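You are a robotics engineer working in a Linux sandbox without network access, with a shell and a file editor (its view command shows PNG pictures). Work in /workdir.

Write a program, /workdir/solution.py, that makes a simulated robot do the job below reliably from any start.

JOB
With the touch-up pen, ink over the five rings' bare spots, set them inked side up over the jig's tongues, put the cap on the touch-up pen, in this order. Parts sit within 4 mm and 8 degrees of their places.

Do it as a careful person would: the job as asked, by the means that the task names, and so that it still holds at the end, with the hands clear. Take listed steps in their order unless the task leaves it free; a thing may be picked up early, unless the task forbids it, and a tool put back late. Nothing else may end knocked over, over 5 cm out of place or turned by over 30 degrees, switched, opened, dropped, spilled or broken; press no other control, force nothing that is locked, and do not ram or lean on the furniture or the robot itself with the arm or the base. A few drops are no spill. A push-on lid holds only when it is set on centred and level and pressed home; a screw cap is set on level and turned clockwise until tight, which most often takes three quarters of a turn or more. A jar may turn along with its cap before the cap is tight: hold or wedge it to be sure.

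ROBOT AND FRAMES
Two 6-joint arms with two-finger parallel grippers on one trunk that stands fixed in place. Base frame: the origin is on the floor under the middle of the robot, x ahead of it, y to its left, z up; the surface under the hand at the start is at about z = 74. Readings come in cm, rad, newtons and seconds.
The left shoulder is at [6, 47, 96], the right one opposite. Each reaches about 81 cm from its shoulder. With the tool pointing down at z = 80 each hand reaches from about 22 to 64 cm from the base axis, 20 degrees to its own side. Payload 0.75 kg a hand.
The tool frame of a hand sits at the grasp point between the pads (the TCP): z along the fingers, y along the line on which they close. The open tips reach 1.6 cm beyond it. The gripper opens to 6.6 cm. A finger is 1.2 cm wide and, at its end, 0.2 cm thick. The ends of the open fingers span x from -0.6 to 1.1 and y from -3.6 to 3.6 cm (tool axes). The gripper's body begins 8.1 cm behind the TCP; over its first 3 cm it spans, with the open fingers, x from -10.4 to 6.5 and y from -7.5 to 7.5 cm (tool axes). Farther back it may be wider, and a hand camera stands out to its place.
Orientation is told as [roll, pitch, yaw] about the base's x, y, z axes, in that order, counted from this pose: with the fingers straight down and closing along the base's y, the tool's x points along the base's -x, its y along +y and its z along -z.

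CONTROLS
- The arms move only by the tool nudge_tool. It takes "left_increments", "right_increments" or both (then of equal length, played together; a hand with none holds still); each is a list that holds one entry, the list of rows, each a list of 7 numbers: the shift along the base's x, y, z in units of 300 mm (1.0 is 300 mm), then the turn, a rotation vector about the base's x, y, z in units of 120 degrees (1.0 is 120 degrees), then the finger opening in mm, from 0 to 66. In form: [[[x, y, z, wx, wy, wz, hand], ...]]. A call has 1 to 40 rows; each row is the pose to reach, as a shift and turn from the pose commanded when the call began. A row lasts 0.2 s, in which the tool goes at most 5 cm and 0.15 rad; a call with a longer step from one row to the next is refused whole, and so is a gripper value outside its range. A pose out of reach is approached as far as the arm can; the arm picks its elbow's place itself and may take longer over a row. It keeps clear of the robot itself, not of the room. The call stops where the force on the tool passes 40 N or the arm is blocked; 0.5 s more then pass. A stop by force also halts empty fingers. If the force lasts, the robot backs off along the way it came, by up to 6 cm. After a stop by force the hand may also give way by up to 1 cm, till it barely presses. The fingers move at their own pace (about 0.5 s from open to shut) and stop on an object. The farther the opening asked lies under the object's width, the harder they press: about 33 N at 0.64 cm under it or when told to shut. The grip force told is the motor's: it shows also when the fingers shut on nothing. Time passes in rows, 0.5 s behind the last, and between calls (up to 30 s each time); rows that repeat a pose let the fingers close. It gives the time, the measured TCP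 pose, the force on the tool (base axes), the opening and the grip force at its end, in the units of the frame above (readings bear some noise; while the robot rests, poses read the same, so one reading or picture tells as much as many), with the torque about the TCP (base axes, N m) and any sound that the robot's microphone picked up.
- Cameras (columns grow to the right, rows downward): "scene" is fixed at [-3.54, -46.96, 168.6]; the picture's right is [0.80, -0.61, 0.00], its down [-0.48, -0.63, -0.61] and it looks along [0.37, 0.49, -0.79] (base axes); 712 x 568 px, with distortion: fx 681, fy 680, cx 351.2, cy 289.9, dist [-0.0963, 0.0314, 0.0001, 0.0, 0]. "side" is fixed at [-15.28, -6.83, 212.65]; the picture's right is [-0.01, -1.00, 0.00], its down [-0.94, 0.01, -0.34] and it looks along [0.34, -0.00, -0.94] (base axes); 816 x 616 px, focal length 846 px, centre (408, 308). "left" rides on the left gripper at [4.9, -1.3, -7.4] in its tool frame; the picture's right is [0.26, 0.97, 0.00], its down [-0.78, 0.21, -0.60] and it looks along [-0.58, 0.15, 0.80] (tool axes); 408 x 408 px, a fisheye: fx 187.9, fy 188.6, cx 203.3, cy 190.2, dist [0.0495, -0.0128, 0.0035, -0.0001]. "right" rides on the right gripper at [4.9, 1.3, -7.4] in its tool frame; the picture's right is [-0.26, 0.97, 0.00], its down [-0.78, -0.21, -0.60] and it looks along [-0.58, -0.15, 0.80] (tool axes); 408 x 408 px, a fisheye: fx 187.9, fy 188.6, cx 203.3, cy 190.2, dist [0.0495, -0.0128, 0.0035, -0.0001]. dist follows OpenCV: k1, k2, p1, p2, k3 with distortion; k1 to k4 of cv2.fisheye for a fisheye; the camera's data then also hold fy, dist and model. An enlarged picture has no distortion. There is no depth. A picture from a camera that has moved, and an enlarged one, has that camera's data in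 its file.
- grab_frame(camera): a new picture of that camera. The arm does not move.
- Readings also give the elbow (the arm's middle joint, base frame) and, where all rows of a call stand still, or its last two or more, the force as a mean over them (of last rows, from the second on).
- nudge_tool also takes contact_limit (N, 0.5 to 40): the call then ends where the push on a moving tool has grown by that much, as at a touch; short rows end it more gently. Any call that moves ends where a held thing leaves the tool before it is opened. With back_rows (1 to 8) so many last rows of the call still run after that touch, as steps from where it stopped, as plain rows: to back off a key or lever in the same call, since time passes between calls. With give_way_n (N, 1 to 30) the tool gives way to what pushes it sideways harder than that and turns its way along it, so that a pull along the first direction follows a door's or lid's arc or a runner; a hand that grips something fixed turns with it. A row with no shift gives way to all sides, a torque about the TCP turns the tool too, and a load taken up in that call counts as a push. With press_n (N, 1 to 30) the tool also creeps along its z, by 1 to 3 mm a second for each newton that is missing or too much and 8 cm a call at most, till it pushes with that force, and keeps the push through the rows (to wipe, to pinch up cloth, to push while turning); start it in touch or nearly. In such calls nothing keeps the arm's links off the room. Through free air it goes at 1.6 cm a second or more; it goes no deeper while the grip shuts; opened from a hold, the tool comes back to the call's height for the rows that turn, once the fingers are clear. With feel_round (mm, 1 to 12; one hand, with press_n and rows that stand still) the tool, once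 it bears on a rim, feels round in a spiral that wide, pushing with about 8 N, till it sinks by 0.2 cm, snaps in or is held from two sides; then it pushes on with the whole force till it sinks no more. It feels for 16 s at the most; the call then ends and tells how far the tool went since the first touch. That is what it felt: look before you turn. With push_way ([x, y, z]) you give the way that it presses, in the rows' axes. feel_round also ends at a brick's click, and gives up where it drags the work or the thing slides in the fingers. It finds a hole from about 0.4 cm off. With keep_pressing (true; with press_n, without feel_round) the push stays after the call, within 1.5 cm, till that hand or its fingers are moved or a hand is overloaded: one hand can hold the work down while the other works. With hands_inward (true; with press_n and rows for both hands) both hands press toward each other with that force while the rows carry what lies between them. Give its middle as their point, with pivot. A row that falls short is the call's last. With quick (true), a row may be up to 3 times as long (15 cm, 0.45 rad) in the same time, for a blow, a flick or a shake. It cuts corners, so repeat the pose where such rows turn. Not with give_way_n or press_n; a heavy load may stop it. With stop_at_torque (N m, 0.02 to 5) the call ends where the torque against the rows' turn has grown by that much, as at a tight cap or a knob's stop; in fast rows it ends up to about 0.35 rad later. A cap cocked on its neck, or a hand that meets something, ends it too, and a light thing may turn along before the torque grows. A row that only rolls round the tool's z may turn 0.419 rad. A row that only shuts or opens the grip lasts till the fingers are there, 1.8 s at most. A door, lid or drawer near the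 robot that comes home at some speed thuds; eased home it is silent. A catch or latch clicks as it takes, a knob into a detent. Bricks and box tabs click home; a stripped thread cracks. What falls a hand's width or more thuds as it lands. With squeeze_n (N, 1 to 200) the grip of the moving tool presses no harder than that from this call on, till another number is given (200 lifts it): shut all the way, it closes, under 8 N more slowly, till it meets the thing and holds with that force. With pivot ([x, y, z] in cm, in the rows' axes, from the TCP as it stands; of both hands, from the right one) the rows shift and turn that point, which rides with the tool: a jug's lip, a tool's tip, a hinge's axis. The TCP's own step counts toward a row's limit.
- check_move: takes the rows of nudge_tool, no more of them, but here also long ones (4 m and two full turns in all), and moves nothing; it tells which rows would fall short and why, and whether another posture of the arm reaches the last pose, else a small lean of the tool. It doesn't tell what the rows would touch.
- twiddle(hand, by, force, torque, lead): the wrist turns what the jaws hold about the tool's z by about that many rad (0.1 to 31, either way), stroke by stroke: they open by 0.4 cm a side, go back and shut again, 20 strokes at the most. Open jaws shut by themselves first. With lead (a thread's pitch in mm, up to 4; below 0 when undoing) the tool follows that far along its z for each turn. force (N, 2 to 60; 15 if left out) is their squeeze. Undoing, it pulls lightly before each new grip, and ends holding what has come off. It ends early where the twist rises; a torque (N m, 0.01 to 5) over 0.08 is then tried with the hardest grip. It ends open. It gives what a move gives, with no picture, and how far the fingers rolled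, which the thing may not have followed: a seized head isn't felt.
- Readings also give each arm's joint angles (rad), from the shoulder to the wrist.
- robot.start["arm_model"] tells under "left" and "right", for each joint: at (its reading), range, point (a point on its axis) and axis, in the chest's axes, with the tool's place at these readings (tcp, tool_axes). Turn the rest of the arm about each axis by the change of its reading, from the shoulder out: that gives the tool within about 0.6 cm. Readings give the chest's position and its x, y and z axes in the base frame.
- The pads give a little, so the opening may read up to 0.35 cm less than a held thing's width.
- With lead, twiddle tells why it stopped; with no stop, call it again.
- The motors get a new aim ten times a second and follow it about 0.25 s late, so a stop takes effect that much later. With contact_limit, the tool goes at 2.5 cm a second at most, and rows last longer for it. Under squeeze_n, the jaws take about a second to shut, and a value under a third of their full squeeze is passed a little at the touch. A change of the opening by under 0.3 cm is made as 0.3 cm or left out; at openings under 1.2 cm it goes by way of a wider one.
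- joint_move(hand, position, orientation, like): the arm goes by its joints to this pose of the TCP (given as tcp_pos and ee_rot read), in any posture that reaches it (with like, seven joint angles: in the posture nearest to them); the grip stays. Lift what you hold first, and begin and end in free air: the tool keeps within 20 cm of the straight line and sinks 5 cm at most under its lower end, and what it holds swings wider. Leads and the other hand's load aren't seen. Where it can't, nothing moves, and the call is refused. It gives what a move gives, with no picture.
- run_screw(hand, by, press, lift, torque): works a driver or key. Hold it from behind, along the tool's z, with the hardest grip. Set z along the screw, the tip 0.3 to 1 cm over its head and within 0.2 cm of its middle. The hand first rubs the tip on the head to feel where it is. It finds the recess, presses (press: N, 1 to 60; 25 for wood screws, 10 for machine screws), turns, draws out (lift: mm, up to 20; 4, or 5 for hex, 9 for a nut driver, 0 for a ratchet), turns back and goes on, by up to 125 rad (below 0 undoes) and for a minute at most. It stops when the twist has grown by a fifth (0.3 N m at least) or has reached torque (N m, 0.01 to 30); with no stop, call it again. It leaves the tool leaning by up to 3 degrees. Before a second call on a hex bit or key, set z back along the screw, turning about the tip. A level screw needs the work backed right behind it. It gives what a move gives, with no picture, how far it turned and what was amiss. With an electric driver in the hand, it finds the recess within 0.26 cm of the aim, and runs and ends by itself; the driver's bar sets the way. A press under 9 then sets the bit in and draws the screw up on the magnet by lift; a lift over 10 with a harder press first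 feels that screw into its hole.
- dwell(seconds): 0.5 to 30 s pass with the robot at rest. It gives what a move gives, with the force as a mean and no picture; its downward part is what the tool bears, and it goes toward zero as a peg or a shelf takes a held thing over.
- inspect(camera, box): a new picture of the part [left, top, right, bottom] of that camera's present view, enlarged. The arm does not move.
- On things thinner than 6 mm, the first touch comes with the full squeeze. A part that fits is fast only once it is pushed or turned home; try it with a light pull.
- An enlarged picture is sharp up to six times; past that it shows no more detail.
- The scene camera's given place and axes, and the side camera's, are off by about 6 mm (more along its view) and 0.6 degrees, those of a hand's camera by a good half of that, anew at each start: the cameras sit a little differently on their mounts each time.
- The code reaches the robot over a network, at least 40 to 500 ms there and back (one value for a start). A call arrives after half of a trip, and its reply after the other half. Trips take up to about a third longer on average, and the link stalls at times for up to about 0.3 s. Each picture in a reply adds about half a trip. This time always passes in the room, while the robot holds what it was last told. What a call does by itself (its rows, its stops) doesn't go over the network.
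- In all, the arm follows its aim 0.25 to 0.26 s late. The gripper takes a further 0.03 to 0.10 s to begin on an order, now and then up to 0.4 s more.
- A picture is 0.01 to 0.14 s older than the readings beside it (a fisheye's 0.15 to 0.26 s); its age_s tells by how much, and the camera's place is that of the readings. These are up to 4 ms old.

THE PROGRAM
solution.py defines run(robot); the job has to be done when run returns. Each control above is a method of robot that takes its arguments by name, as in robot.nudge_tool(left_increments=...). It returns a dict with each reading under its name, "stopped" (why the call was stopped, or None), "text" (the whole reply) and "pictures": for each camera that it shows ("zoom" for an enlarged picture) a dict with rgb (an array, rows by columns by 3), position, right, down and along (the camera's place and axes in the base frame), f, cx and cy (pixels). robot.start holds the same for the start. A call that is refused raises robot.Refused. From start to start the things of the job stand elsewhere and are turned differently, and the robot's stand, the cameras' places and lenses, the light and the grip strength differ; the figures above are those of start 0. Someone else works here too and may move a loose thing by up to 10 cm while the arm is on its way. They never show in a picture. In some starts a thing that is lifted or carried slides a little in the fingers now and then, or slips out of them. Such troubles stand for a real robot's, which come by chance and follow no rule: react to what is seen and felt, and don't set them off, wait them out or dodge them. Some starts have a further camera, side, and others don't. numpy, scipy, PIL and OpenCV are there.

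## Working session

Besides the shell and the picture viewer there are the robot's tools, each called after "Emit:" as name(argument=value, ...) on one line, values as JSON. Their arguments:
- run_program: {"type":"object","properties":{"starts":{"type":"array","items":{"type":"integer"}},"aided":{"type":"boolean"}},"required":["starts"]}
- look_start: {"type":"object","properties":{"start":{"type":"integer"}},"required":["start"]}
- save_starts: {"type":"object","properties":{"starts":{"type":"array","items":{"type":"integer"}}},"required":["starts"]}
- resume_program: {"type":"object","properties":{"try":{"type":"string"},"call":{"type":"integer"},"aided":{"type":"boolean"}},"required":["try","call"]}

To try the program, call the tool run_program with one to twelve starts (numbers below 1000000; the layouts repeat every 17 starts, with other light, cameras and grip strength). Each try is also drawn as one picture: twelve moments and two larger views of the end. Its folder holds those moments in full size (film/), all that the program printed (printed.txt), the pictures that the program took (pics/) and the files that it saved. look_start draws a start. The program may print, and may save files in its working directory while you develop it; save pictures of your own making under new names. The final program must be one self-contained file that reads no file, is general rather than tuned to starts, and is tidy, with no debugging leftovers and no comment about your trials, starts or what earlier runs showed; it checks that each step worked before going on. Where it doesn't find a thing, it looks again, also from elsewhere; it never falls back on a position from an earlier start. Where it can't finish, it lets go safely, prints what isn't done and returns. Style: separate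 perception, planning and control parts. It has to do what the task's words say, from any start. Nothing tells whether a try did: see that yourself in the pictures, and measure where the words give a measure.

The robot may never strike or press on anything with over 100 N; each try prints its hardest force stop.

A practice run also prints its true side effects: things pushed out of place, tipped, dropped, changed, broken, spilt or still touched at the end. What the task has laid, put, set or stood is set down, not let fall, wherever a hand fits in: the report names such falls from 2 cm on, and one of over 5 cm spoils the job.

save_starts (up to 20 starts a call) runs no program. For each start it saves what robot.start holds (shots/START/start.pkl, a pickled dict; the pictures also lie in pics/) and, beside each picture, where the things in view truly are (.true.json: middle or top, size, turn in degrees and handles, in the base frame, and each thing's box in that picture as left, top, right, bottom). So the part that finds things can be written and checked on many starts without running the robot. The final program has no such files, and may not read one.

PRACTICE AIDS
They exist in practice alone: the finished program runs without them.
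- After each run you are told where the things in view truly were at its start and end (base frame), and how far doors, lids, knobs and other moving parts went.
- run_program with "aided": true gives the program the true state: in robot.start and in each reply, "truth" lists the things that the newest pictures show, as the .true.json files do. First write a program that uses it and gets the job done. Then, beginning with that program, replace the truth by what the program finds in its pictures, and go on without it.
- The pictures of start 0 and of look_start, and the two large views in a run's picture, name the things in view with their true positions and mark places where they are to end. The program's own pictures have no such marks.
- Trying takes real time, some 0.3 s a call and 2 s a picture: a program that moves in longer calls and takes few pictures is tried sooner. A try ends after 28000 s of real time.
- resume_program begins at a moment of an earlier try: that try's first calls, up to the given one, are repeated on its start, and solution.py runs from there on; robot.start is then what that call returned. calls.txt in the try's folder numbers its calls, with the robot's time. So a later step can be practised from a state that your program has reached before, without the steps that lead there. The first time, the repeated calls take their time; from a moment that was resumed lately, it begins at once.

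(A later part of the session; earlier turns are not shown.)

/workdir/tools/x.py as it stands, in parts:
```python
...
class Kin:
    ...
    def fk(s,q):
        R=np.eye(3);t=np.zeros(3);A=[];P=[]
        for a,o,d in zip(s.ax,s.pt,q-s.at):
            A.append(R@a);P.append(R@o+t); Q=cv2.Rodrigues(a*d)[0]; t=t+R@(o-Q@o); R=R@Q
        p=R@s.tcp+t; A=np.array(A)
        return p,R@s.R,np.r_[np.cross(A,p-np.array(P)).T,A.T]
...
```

View /tmp/m.png

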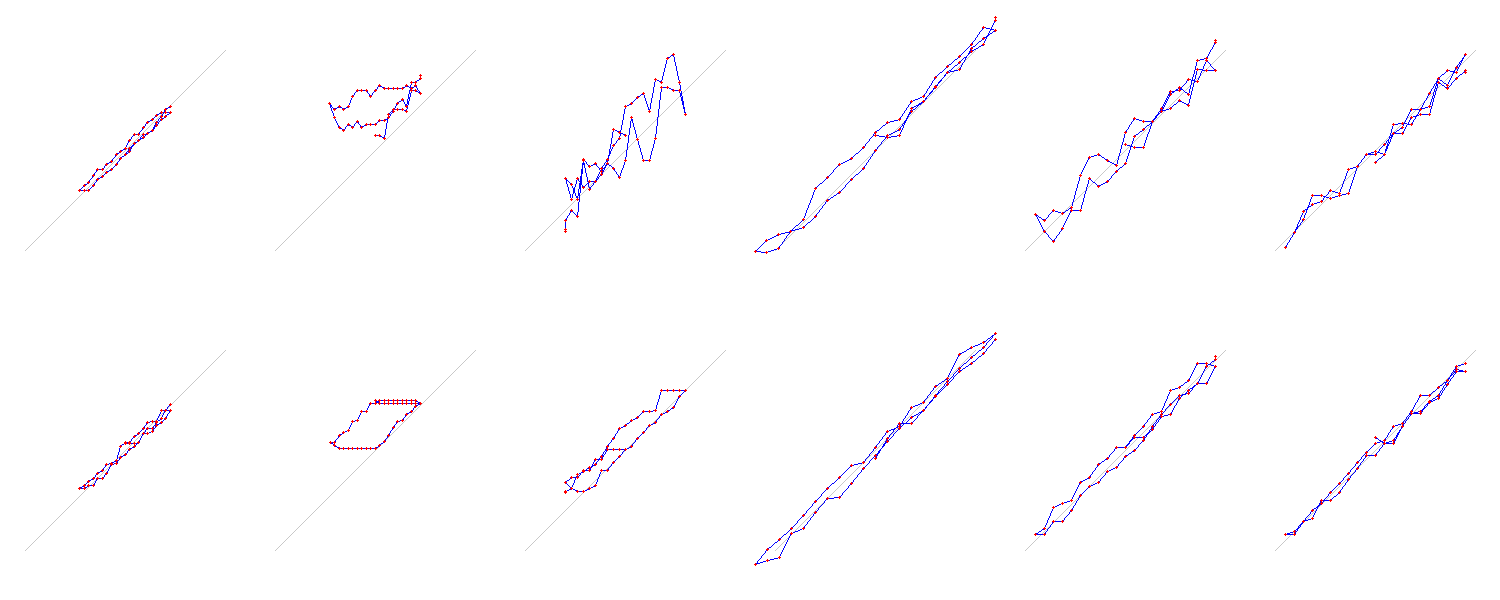

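View /tmp/m2.png

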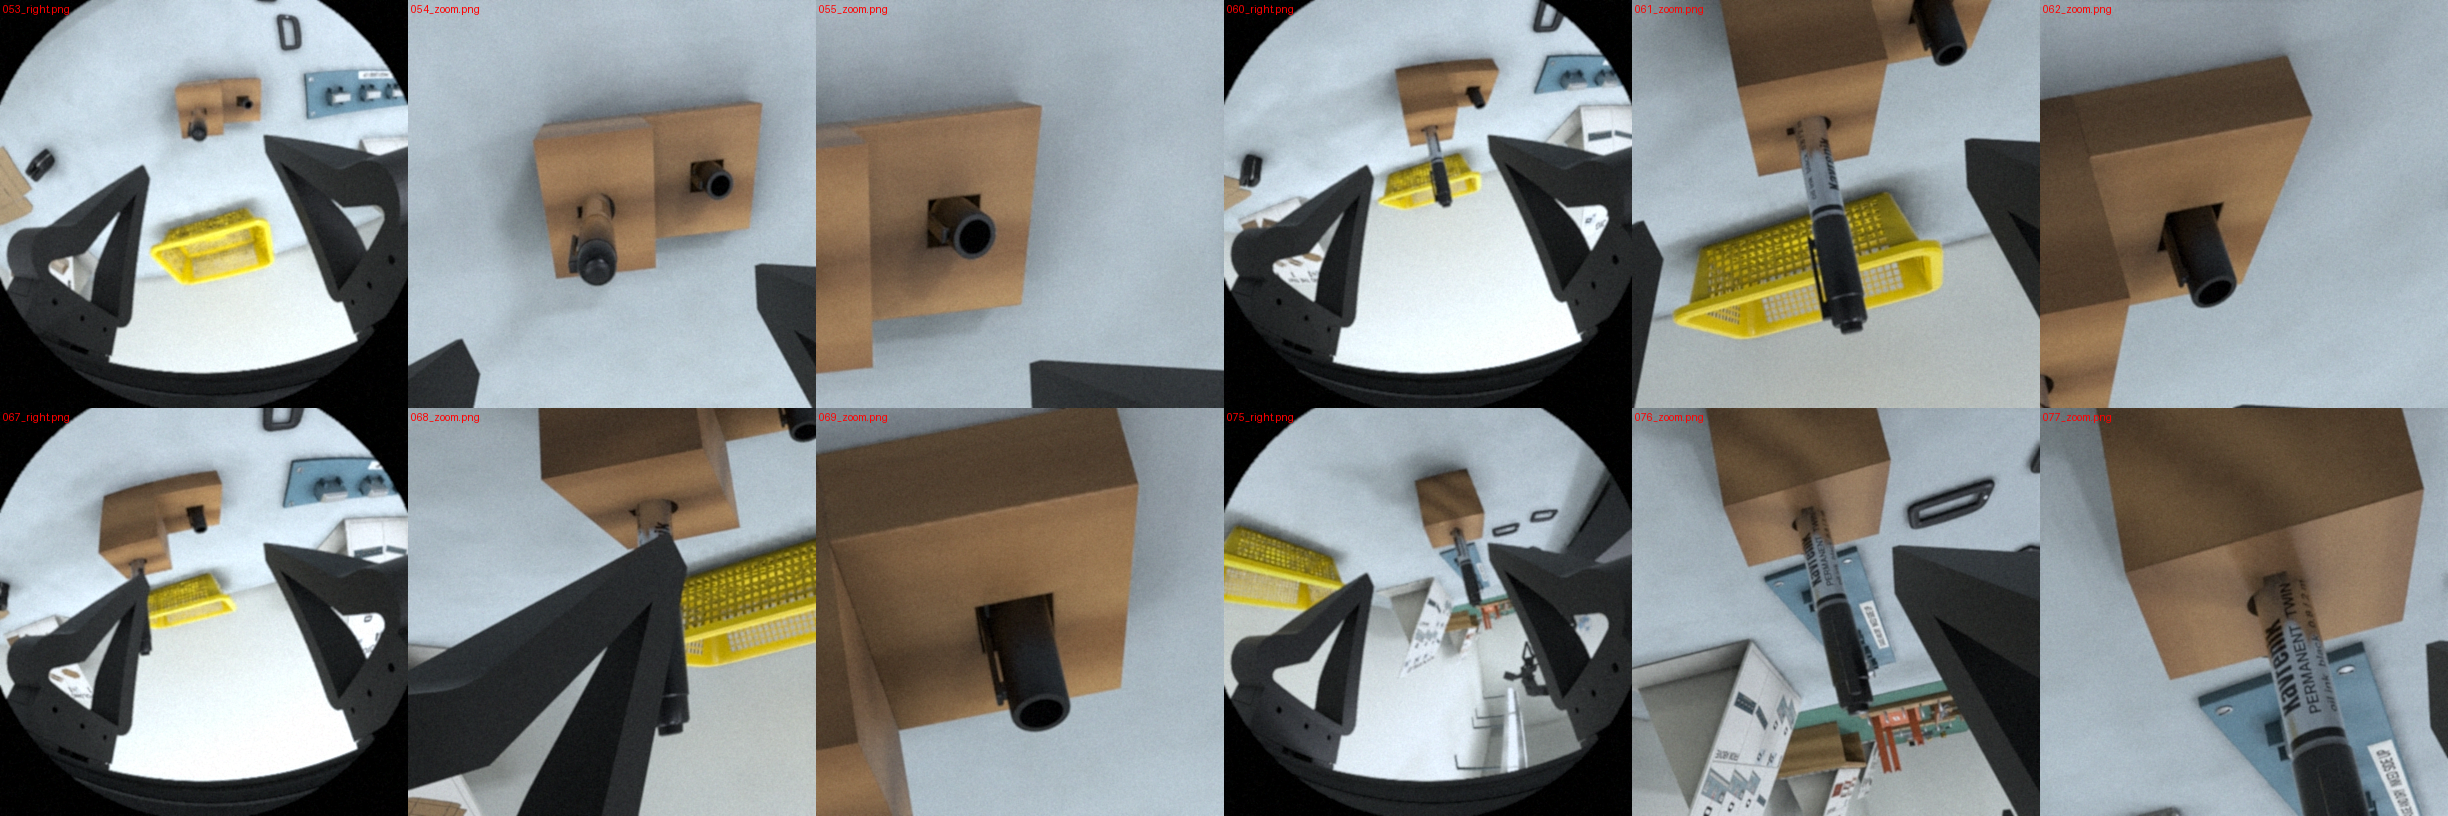

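```bash
cd /workdir; python3 -c "
import sys; sys.path.insert(0,'/workdir/tools')
from x import *
np.set_printoptions(precision=1,suppress=True,linewidth=170,floatmode='fixed')
d='runs/006_start0'
o=pickle.load(open(d+'/sweep.pkl','rb')); S=pickle.load(open(d+'/log.pkl','rb'))['start']; K=Kin(S,'right')
for n in (0,1):
  r=[e for e in o if e[0]==n]
  for e in r[::2]+r[-3:]:
    p,R,J=K.fk(e[1]); a,B,_=K.fk(e[2])
    w=np.linalg.norm(p-19.97*R[:,2]-[6,-47,96]); w2=np.linalg.norm(a-19.97*B[:,2]-[6,-47,96])
    print('%5.0f'%((e[1]-r[0][1])[1]*1e3),' '.join('%6.1f'%v for v in (e[2]-e[1])*1e3),'|',(np.array(e[6])-p)*10,'%.2f'%((w2-w)*10),e[3])
  print()
"
```

```text
    0   -2.8    9.8    9.9    9.6    3.8   -8.2 | [ -1.2  -2.9 -12.6] -0.42 [-3.9, -4.7, 1.0]
    6   -1.8    1.8   21.9   -6.4  -10.2    4.8 | [ 0.3 -2.1 -8.9] -0.93 [-1.7, -2.6, 0.4]
   12   -3.8   14.8    1.9    0.6    1.8   -7.2 | [  0.4  -2.8 -11.4] -0.07 [-4.2, -5.3, -1.1]
   18   -4.8    8.8   12.9    3.6   -3.2   -7.2 | [  1.0  -3.5 -11.0] -0.51 [-1.7, -3.3, -0.2]
   24   -3.8   15.8   -1.1    3.6    5.8   -5.2 | [  0.3  -2.8 -11.3] 0.04 [-5.3, -6.0, 0.2]
   30   -4.8    7.8   20.9   -0.4   -7.2    3.8 | [  0.5  -3.3 -11.6] -0.79 [-1.2, -1.7, 0.4]
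   24    1.2   16.8   12.9    6.6   -2.2    4.8 | [ -3.1  -0.4 -16.4] -0.49 [0.4, 0.6, 0.4]
   18    2.2   22.8    2.9    7.6    3.8    1.8 | [ -3.3  -0.3 -17.6] -0.11 [0.8, 1.8, -0.2]
   12    3.2   28.8   -0.1    3.6    3.8    2.8 | [ -2.9  -0.5 -19.8] 0.01 [2.5, 3.9, -0.2]
    6    4.2   34.8   -4.1    4.6    6.8   -1.2 | [ -3.6  -0.1 -22.5] 0.17 [1.4, 2.7, 0.0]
    0    1.2   39.8   -7.1   11.6   11.8   -3.2 | [ -3.7  -0.6 -26.1] 0.30 [3.4, 4.8, 0.2]
   -6    3.2   45.8   -1.1   10.6    4.8    0.8 | [ -4.4  -0.5 -32.0] 0.05 [-1.3, -1.9, -0.4]
  -12    2.2   51.8  -23.1   13.6   18.8   -6.2 | [ -3.6   0.0 -28.7] 0.99 [1.4, 3.3, -1.1]
  -18    5.2   46.8   17.9    1.6   -2.2    5.8 | [ -4.8  -0.9 -38.6] -0.84 [3.3, 5.9, -0.9]
  -24    2.2   52.8    7.9    7.6    7.8    1.8 | [ -4.7  -1.7 -40.2] -0.37 [2.5, 3.9, -1.3]
  -30    3.2   60.8  -16.1   12.6   16.8   -5.2 | [ -3.9  -0.8 -37.6] 0.76 [0.6, 1.4, -2.0]
  -24   -2.8   38.8   31.9   -1.4  -13.2    6.8 | [ -1.4  -4.4 -37.9] -1.57 [5.1, 5.7, -1.1]
  -18   -1.8   34.8   20.9   -3.4   -4.2    1.8 | [ -0.9  -4.2 -31.1] -0.99 [0.3, 0.7, -0.5]
  -12   -2.8   30.8    9.9   -1.4    4.8   -5.2 | [ -0.7  -4.2 -25.0] -0.45 [-1.1, -2.9, -0.5]
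   -6   -3.8   22.8   26.9   -3.4   -9.2    0.8 | [ -0.4  -4.1 -24.6] -1.22 [-1.7, -2.6, -1.3]
    0   -2.8   16.8   28.9   -0.4   -9.2   -1.2 | [ -1.4  -3.3 -22.2] -1.28 [-2.5, -3.0, -0.8]
    6   -1.8   13.8   10.9   -2.4    1.8   -1.2 | [ -0.4  -3.0 -14.0] -0.45 [-3.3, -4.8, -0.8]
   12   -1.8   13.8    3.9    0.6    1.8   -2.2 | [  0.3  -2.7 -11.1] -0.15 [-4.9, -5.5, 0.4]
   18   -4.8   15.8   -2.1    3.6    5.8  -12.2 | [  0.9  -2.8 -11.2] 0.08 [-4.3, -5.3, 0.7]
   24   -1.8   20.8  -12.1    1.6   11.8   -7.2 | [  0.2  -2.2 -11.0] 0.44 [-3.4, -5.5, -0.3]
   30   -0.8   17.8   -7.1    6.6   11.8   -7.2 | [ -0.7  -2.0 -10.4] 0.25 [-3.4, -5.5, 0.2]
   30   -0.8   19.8  -14.1    8.6   12.8   -8.2 | [-0.8 -1.6 -9.9] 0.50 [-4.2, -5.8, 0.3]
   30   -0.8   19.8  -14.1    8.6   12.8   -8.2 | [-0.8 -1.4 -9.9] 0.50 [-3.4, -5.3, -0.8]
   30   -0.8   19.8  -14.1    8.6   12.8   -8.2 | [-0.8 -1.6 -9.9] 0.50 [-4.2, -5.8, 0.3]
   30   -0.8   19.8  -14.1    8.6   12.8   -8.2 | [-0.8 -1.5 -9.9] 0.50 [-4.2, -5.0, -0.5]
   30   -0.8   19.8  -14.1    8.6   12.8   -8.2 | [-0.8 -1.4 -9.9] 0.50 [-3.4, -5.3, -0.8]

    0    4.1   32.7    0.4   -5.5    1.6    8.6 | [ -0.3   0.8 -12.7] -0.09 [2.6, 2.0, 0.0]
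    6   -1.9   24.7    8.4    1.5   -3.4   -5.4 | [ -0.9  -1.4 -12.6] -1.82 [0.9, 1.6, 0.3]
   12   -0.9   18.7    9.4   -5.5   -1.4    0.6 | [ -0.4  -2.6 -10.4] -2.02 [-0.8, -1.6, -1.0]
   18   -5.9   12.7   10.4   -2.5   -1.4   -4.4 | [-0.1 -3.7 -8.3] -2.23 [-1.6, -1.7, -1.1]
   24   -5.9    6.7   13.4   -2.5   -3.4   -4.4 | [-0.2 -3.9 -6.6] -2.86 [-1.3, -1.8, -1.2]
   30   -3.9    0.7   18.4   -2.5   -4.4   -7.4 | [-0.9 -4.1 -5.6] -3.92 [-2.5, -1.5, -0.9]
   24    2.1    8.7    4.4    4.5    9.6   -1.4 | [-3.2 -1.1 -5.0] -0.94 [-1.5, -1.3, -0.3]
   18    1.1   14.7   -1.6   -0.5    5.6    0.6 | [-0.3 -0.2 -5.4] 0.34 [1.8, 0.7, 1.1]
   12    2.1   20.7    2.4   -0.5    1.6    1.6 | [-1.1  0.3 -8.8] -0.52 [1.9, 2.2, 2.0]
    6    3.1   26.7   -0.6   -0.5    3.6    3.6 | [ -1.2   1.2 -10.2] 0.13 [2.3, 2.4, 0.7]
    0    5.1   30.7    0.4    1.5    1.6    4.6 | [ -1.7   1.6 -12.9] -0.09 [2.6, 2.4, 1.0]
   -6   -0.9   31.7   -0.6    5.5    6.6    3.6 | [ -1.2   0.6 -12.6] 0.13 [3.1, 2.5, 0.2]
  -12    2.1   31.7    0.4    6.5    5.6    1.6 | [ -1.5   0.8 -12.7] -0.09 [2.4, 3.4, 0.5]
  -18    2.1   30.7   -0.6    4.5    2.6    0.6 | [ -1.0   1.3 -12.5] 0.13 [2.6, 2.8, 0.8]
  -24    3.1   33.7   -3.6    4.5    9.6    0.6 | [ -1.5   1.3 -12.4] 0.79 [2.3, 3.1, 0.7]
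  -30    4.1   34.7   -0.6    3.5    3.6    3.6 | [ -1.1   1.6 -13.5] 0.13 [2.1, 2.8, 0.5]
  -24    0.1   24.7    7.4   -7.5    0.6    0.6 | [ -0.3  -2.3 -12.4] -1.63 [-0.4, -0.2, -0.8]
  -18   -0.9   18.7   15.4   -4.5   -4.4    2.6 | [ -1.4  -3.0 -12.0] -3.38 [-0.4, -1.7, -1.4]
  -12   -3.9   12.7    9.4   -0.5   -0.4   -4.4 | [-0.8 -2.9 -8.3] -2.06 [-0.4, -1.9, -1.7]
   -6   -2.9    6.7   13.4   -6.5   -2.4   -0.4 | [-0.7 -3.8 -7.0] -2.92 [-0.9, -3.0, -1.7]
    0   -2.9    0.7   16.4   -3.5   -4.4   -3.4 | [-1.5 -3.9 -5.6] -3.56 [-1.3, -2.1, -1.2]
    6   -3.9   -0.3   15.4   -1.5   -5.4   -7.4 | [-1.2 -4.1 -5.2] -3.33 [-2.4, -3.0, -0.9]
   12   -0.9    2.7   11.4   -5.5   -0.4    0.6 | [-1.1 -3.3 -5.0] -2.46 [-2.3, -1.5, -0.5]
   18   -3.9    1.7   12.4   -4.5    0.6   -3.4 | [-0.9 -4.0 -4.6] -2.66 [-2.2, -2.9, -1.5]
   24   -2.9    1.7   15.4   -6.5   -3.4   -1.4 | [-1.1 -3.7 -5.0] -3.29 [-2.9, -2.3, -1.5]
   30    0.1    0.7   12.4   -6.5    0.6   -2.4 | [-1.6 -3.9 -4.2] -2.64 [-1.7, -3.1, -1.9]
   30    0.1    0.7   12.4   -6.5    2.6   -2.4 | [-1.5 -3.5 -3.9] -2.64 [-1.9, -3.2, -1.2]
   30    0.1    0.7   11.4   -6.5    2.6   -2.4 | [-1.5 -3.3 -3.6] -2.43 [-1.1, -1.6, 0.1]
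   30    0.1    0.7   12.4   -6.5    2.6   -2.4 | [-1.5 -3.5 -3.9] -2.64 [-1.9, -3.2, -1.2]
   30    0.1    0.7   11.4   -6.5    2.6   -2.4 | [-1.5 -3.4 -3.7] -2.43 [-2.5, -1.7, -0.8]
   30    0.1    0.7   11.4   -6.5    2.6   -2.4 | [-1.5 -3.3 -3.6] -2.43 [-1.1, -1.6, 0.1]
```

```bash
cd /workdir; ls; ls tools runs; cat tools/x.py; cat solution.py
```

```text
pics
runs
shots
solution.py
start0
tools
runs:
002_start0
003_start0
004_start0
005_start0
005_start15
005_start5
006_start0

tools:
__pycache__
bajig.py
ef.py
fitjig.py
kin.py
mont.py
sweep.py
x.py
"""helpers for experiments"""
import numpy as np, pickle, cv2
from scipy.spatial.transform import Rotation as Rot
R0=np.diag([-1.,1.,-1.])
def rpy2R(r): return Rot.from_euler('xyz',r).as_matrix()@R0
def R2rpy(R): return Rot.from_matrix(R@R0).as_euler('xyz')
def toolR(yaw,tilt=0,roll=0):
    return Rot.from_euler('xyz',[roll,-tilt,yaw],degrees=True).as_matrix()@R0
def camR(p): return np.array([p['right'],p['down'],p['along']]).T
def project(p,X):
    c=(np.atleast_2d(X)-p['position'])@camR(p)
    m=p.get('model')
    if m=='fisheye':
        r=np.hypot(c[:,0],c[:,1]); th=np.arctan2(r,c[:,2]); k=p['dist']
        d=th*(1+k[0]*th**2+k[1]*th**4+k[2]*th**6+k[3]*th**8)
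        xy=c[:,:2]*(d/np.maximum(r,1e-9))[:,None]
    else:
        xy=c[:,:2]/c[:,2:]
        if m=='radial':
            k=p['dist']; r2=(xy**2).sum(1); xy=xy*(1+k[0]*r2+k[1]*r2**2+k[4]*r2**3)[:,None]
    return xy*[p['f'],p.get('fy',p['f'])]+[p['cx'],p['cy']]
class X:
    def __init__(s,robot):
        s.r=robot; s.last=robot.start; s.log=[]
        s.cmd={h:(np.array(robot.start[h+'_tcp_pos']),rpy2R(robot.start[h+'_ee_rot'])) for h in('left','right')}
        s.grip={'left':66,'right':66}
        s.fish={h:robot.start['pictures'][h] for h in('left','right')} if 'left' in robot.start.get('pictures',{}) else {}
    def read(s,h): return np.array(s.last[h+'_tcp_pos']),rpy2R(s.last[h+'_ee_rot'])
    def go(s,h,p,R=None,grip=None,step=3.,hold=2,**kw):
        p0,Ra=s.cmd[h]; p=np.array(p,float); R=Ra if R is None else R
        if grip is not None: s.grip[h]=grip
        rv=Rot.from_matrix(R@Ra.T).as_rotvec()
        n=int(max(1,np.ceil(np.linalg.norm(p-p0)/step),np.ceil(np.linalg.norm(rv)/0.12)))
        rows=[[*((p-p0)*k/n/30),*(rv*k/n/np.radians(120)),s.grip[h]] for k in range(1,n+1)]
        rows=[[float(v) for v in r] for r in rows]
        rows+=[rows[-1]]*hold
        s.last=s.r.nudge_tool(**{h+'_increments':[rows]},**kw); s.cmd[h]=(p,R)
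        if s.last['stopped']: print('stopped',s.last['stopped'])
        return s.last
    def rows(s,h,poses,**kw):
        p0,Ra=s.cmd[h]
        rows=[[float(v) for v in (*((p-p0)/30),*(Rot.from_matrix(R@Ra.T).as_rotvec()/np.radians(120)),s.grip[h])] for p,R in poses]
        s.last=s.r.nudge_tool(**{h+'_increments':[rows]},**kw); s.cmd[h]=poses[-1]
        if s.last['stopped']: print('stopped',s.last['stopped'])
        return s.last
    def jm(s,h,p,R):
        s.last=s.r.joint_move(hand=h,position=[float(v) for v in p],orientation=[float(v) for v in R2rpy(R)]); s.cmd[h]=(np.array(p,float),R)
    def pic(s,cam,box=None,tag=''):
        r=s.r.grab_frame(camera=cam) if box is None else s.r.inspect(camera=cam,box=[int(round(v)) for v in box])
        p=list(r['pictures'].values())[0]
        s.log.append(dict(cam=cam,box=box,pic=p,tag=tag,read={k:v for k,v in s.last.items() if k not in('pictures','text')},truth=r.get('truth'),cmd=dict(s.cmd)))
        if box is None and cam in('left','right'): s.fish[cam]=p
        return p
    def at(s,cam,P,half,tag=''):
        p=s.fish[cam] if cam in s.fish else s.r.start['pictures'][cam]
        u,v=project(p,P)[0]; H,W=p['rgb'].shape[:2]
        u=np.clip(u,half,W-half); v=np.clip(v,half,H-half)
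        return s.pic(cam,[u-half,v-half,u+half,v+half],tag)
    def save(s,name='log.pkl'): pickle.dump(dict(log=s.log,start=s.r.start),open(name,'wb'))

import json
from PIL import Image, ImageDraw
def loadpic(f):
    p=json.load(open(f.replace('.png','.json')))
    for k in('position','right','down','along','dist'):
        if k in p: p[k]=np.array(p[k],float)
    p['rgb']=np.array(Image.open(f).convert('RGB')); return p
def ortho(p,c,half,z,res,yaw=0):
    """top-down view, image right = -y, up = +x"""
    n0=int(2*half[0]*res); n1=int(2*half[1]*res)
    a=half[0]-(np.arange(n0)+.5)/res; b=half[1]-(np.arange(n1)+.5)/res
    A,B=np.meshgrid(a,b,indexing='ij'); cs,sn=np.cos(np.radians(yaw)),np.sin(np.radians(yaw))
    P=np.stack([c[0]+cs*A-sn*B,c[1]+sn*A+cs*B,np.full_like(A,z)],-1).reshape(-1,3)
    uv=project(p,P).reshape(n0,n1,2).astype(np.float32)
    return cv2.remap(p['rgb'],uv[...,0]-.5,uv[...,1]-.5,cv2.INTER_CUBIC)
def grid(im,res,half,step=1.0):
    im=im.copy(); H,W=im.shape[:2]
    for k in np.arange(-50,50,step):
        u=int(round((half[1]-k)*res)); v=int(round((half[0]-k)*res))
        c=(255,0,0) if abs(k)<1e-6 else (255,255,0)
        if 0<=u<W: im[::3,u]=c; cv2.putText(im,f'{k:g}',(u+2,12),0,.4,(255,0,0))
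        if 0<=v<H: im[v,::3]=c; cv2.putText(im,f'{k:g}',(2,v-2),0,.4,(255,0,0))
    return im

IDX=[0,1,3,4,5,6]
class Kin:
    def __init__(s,S,h):
        m=S['arm_model'][h]; ch=np.array([0,0,96.])
        s.at=np.array(m['at'])[IDX]; s.ax=np.array(m['axis'])[IDX]; s.ax/=np.linalg.norm(s.ax,axis=1)[:,None]; s.pt=np.array(m['point'])[IDX]+ch
        s.tcp=m['tcp']+ch; s.R=Rot.from_matrix(np.array(m['tool_axes']).T).as_matrix()
    def fk(s,q):
        R=np.eye(3);t=np.zeros(3);A=[];P=[]
        for a,o,d in zip(s.ax,s.pt,q-s.at):
            A.append(R@a);P.append(R@o+t); Q=cv2.Rodrigues(a*d)[0]; t=t+R@(o-Q@o); R=R@Q
        p=R@s.tcp+t; A=np.array(A)
        return p,R@s.R,np.r_[np.cross(A,p-np.array(P)).T,A.T]
    def ik(s,p,R,q):
        q=np.array(q,float)
        for _ in range(60):
            a,B,J=s.fk(q); e=np.r_[p-a,Rot.from_matrix(R@B.T).as_rotvec()]
            if np.abs(e).max()<1e-7: break
            d=np.linalg.solve(J,e); q+=d*min(1,.3/np.abs(d).max())
        return q
import sys; sys.path.insert(0,'/workdir/tools')
from x import *
def run(robot):
    x=X(robot); h='right'; K=Kin(robot.start,h); out=[]
    rd=lambda: np.array(x.last[h+'_joint angles'])[IDX]
    x.go('left',[25,45,105],toolR(0))
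    for n,(p,R) in enumerate((([56,0,92],toolR(0,45)),([35,-20,98],toolR(20,10)))):
        x.jm(h,p,R); q0=K.ik(np.array(p,float),R,rd())
        seq=np.r_[np.arange(0,10),np.arange(10,-10,-1),np.arange(-10,11),[10]*4]
        for k in seq:
            q=q0+k*np.array([.003,.003,-.004,.008,.006,.006])
            a,B,_=K.fk(q); x.rows(h,[(a,B)])
            out.append((n,q,rd(),x.last[h+'_wrist_force'],x.last[h+'_torque'],x.last['time_s'],x.last[h+'_tcp_pos']))
        if n==0:
            p0,R0_=x.cmd[h]
            for d in np.arange(0,8,.5):
                t=p0+np.array([.7,.7,0])*d; w=np.linalg.norm(t-19.97*R0_[:,2]-[6,-47,96])
                print(round(w,2),robot.check_move(right_increments=[[[float(v) for v in (*((t-p0)/30),0,0,0,66)]]])['text'])
    pickle.dump(out,open('sweep.pkl','wb'))
    # contact
    x.jm(h,[33,-8,80],toolR(30,0)); x.go(h,[33,-8,80],grip=0,hold=3)
    for k in range(3):
        x.go(h,[33,-8,76-k*2],step=.5,hold=0,contact_limit=4.); print(x.last['text'][:0],x.last[h+'_tcp_pos'],x.last[h+'_wrist_force'],x.cmd[h][0],rd())
        if x.last['stopped']: print(x.last['text']); break
    x.cmd[h]=x.read(h); x.go(h,x.cmd[h][0]+[0,0,0]); print(x.last[h+'_tcp_pos'],x.last[h+'_wrist_force'],x.cmd[h][0])
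    x.go(h,x.cmd[h][0]+[0,0,5]); print(x.last[h+'_tcp_pos'],x.last[h+'_ee_rot'],x.last[h+'_wrist_force'],x.cmd[h][0],R2rpy(x.cmd[h][1]))
    x.jm(h,[33,-8,80],toolR(30,0)); print(x.last[h+'_tcp_pos'])
    for z in np.arange(77,70,-.5):
        x.go(h,[33,-8,z],hold=2); print(z,x.last[h+'_tcp_pos'],x.last[h+'_ee_rot'],x.last.get(h+'_mean force'),x.last[h+'_torque'])
    x.go(h,[33,-8,100],grip=66)
    # outline of the gripper, seen by the side camera
    c=robot.start['pictures']['side']['position']; P=np.array([30,-15,115.]); v=(P-c)/np.linalg.norm(P-c)
    z=np.array([.6,.8,0]); z-=v*(z@v); z/=np.linalg.norm(z)
    for R in (np.c_[v,np.cross(z,v),z],np.c_[np.cross(v,z),v,z],np.c_[np.cross(-v,z),-v,z]):
        try:
            x.jm(h,P+z*8,R); x.go(h,P+z*8,R); x.at('side',P,150,'hand'); x.at('side',P+z*7,55,'tip')
        except robot.Refused as e: print(e)
    x.save()
```

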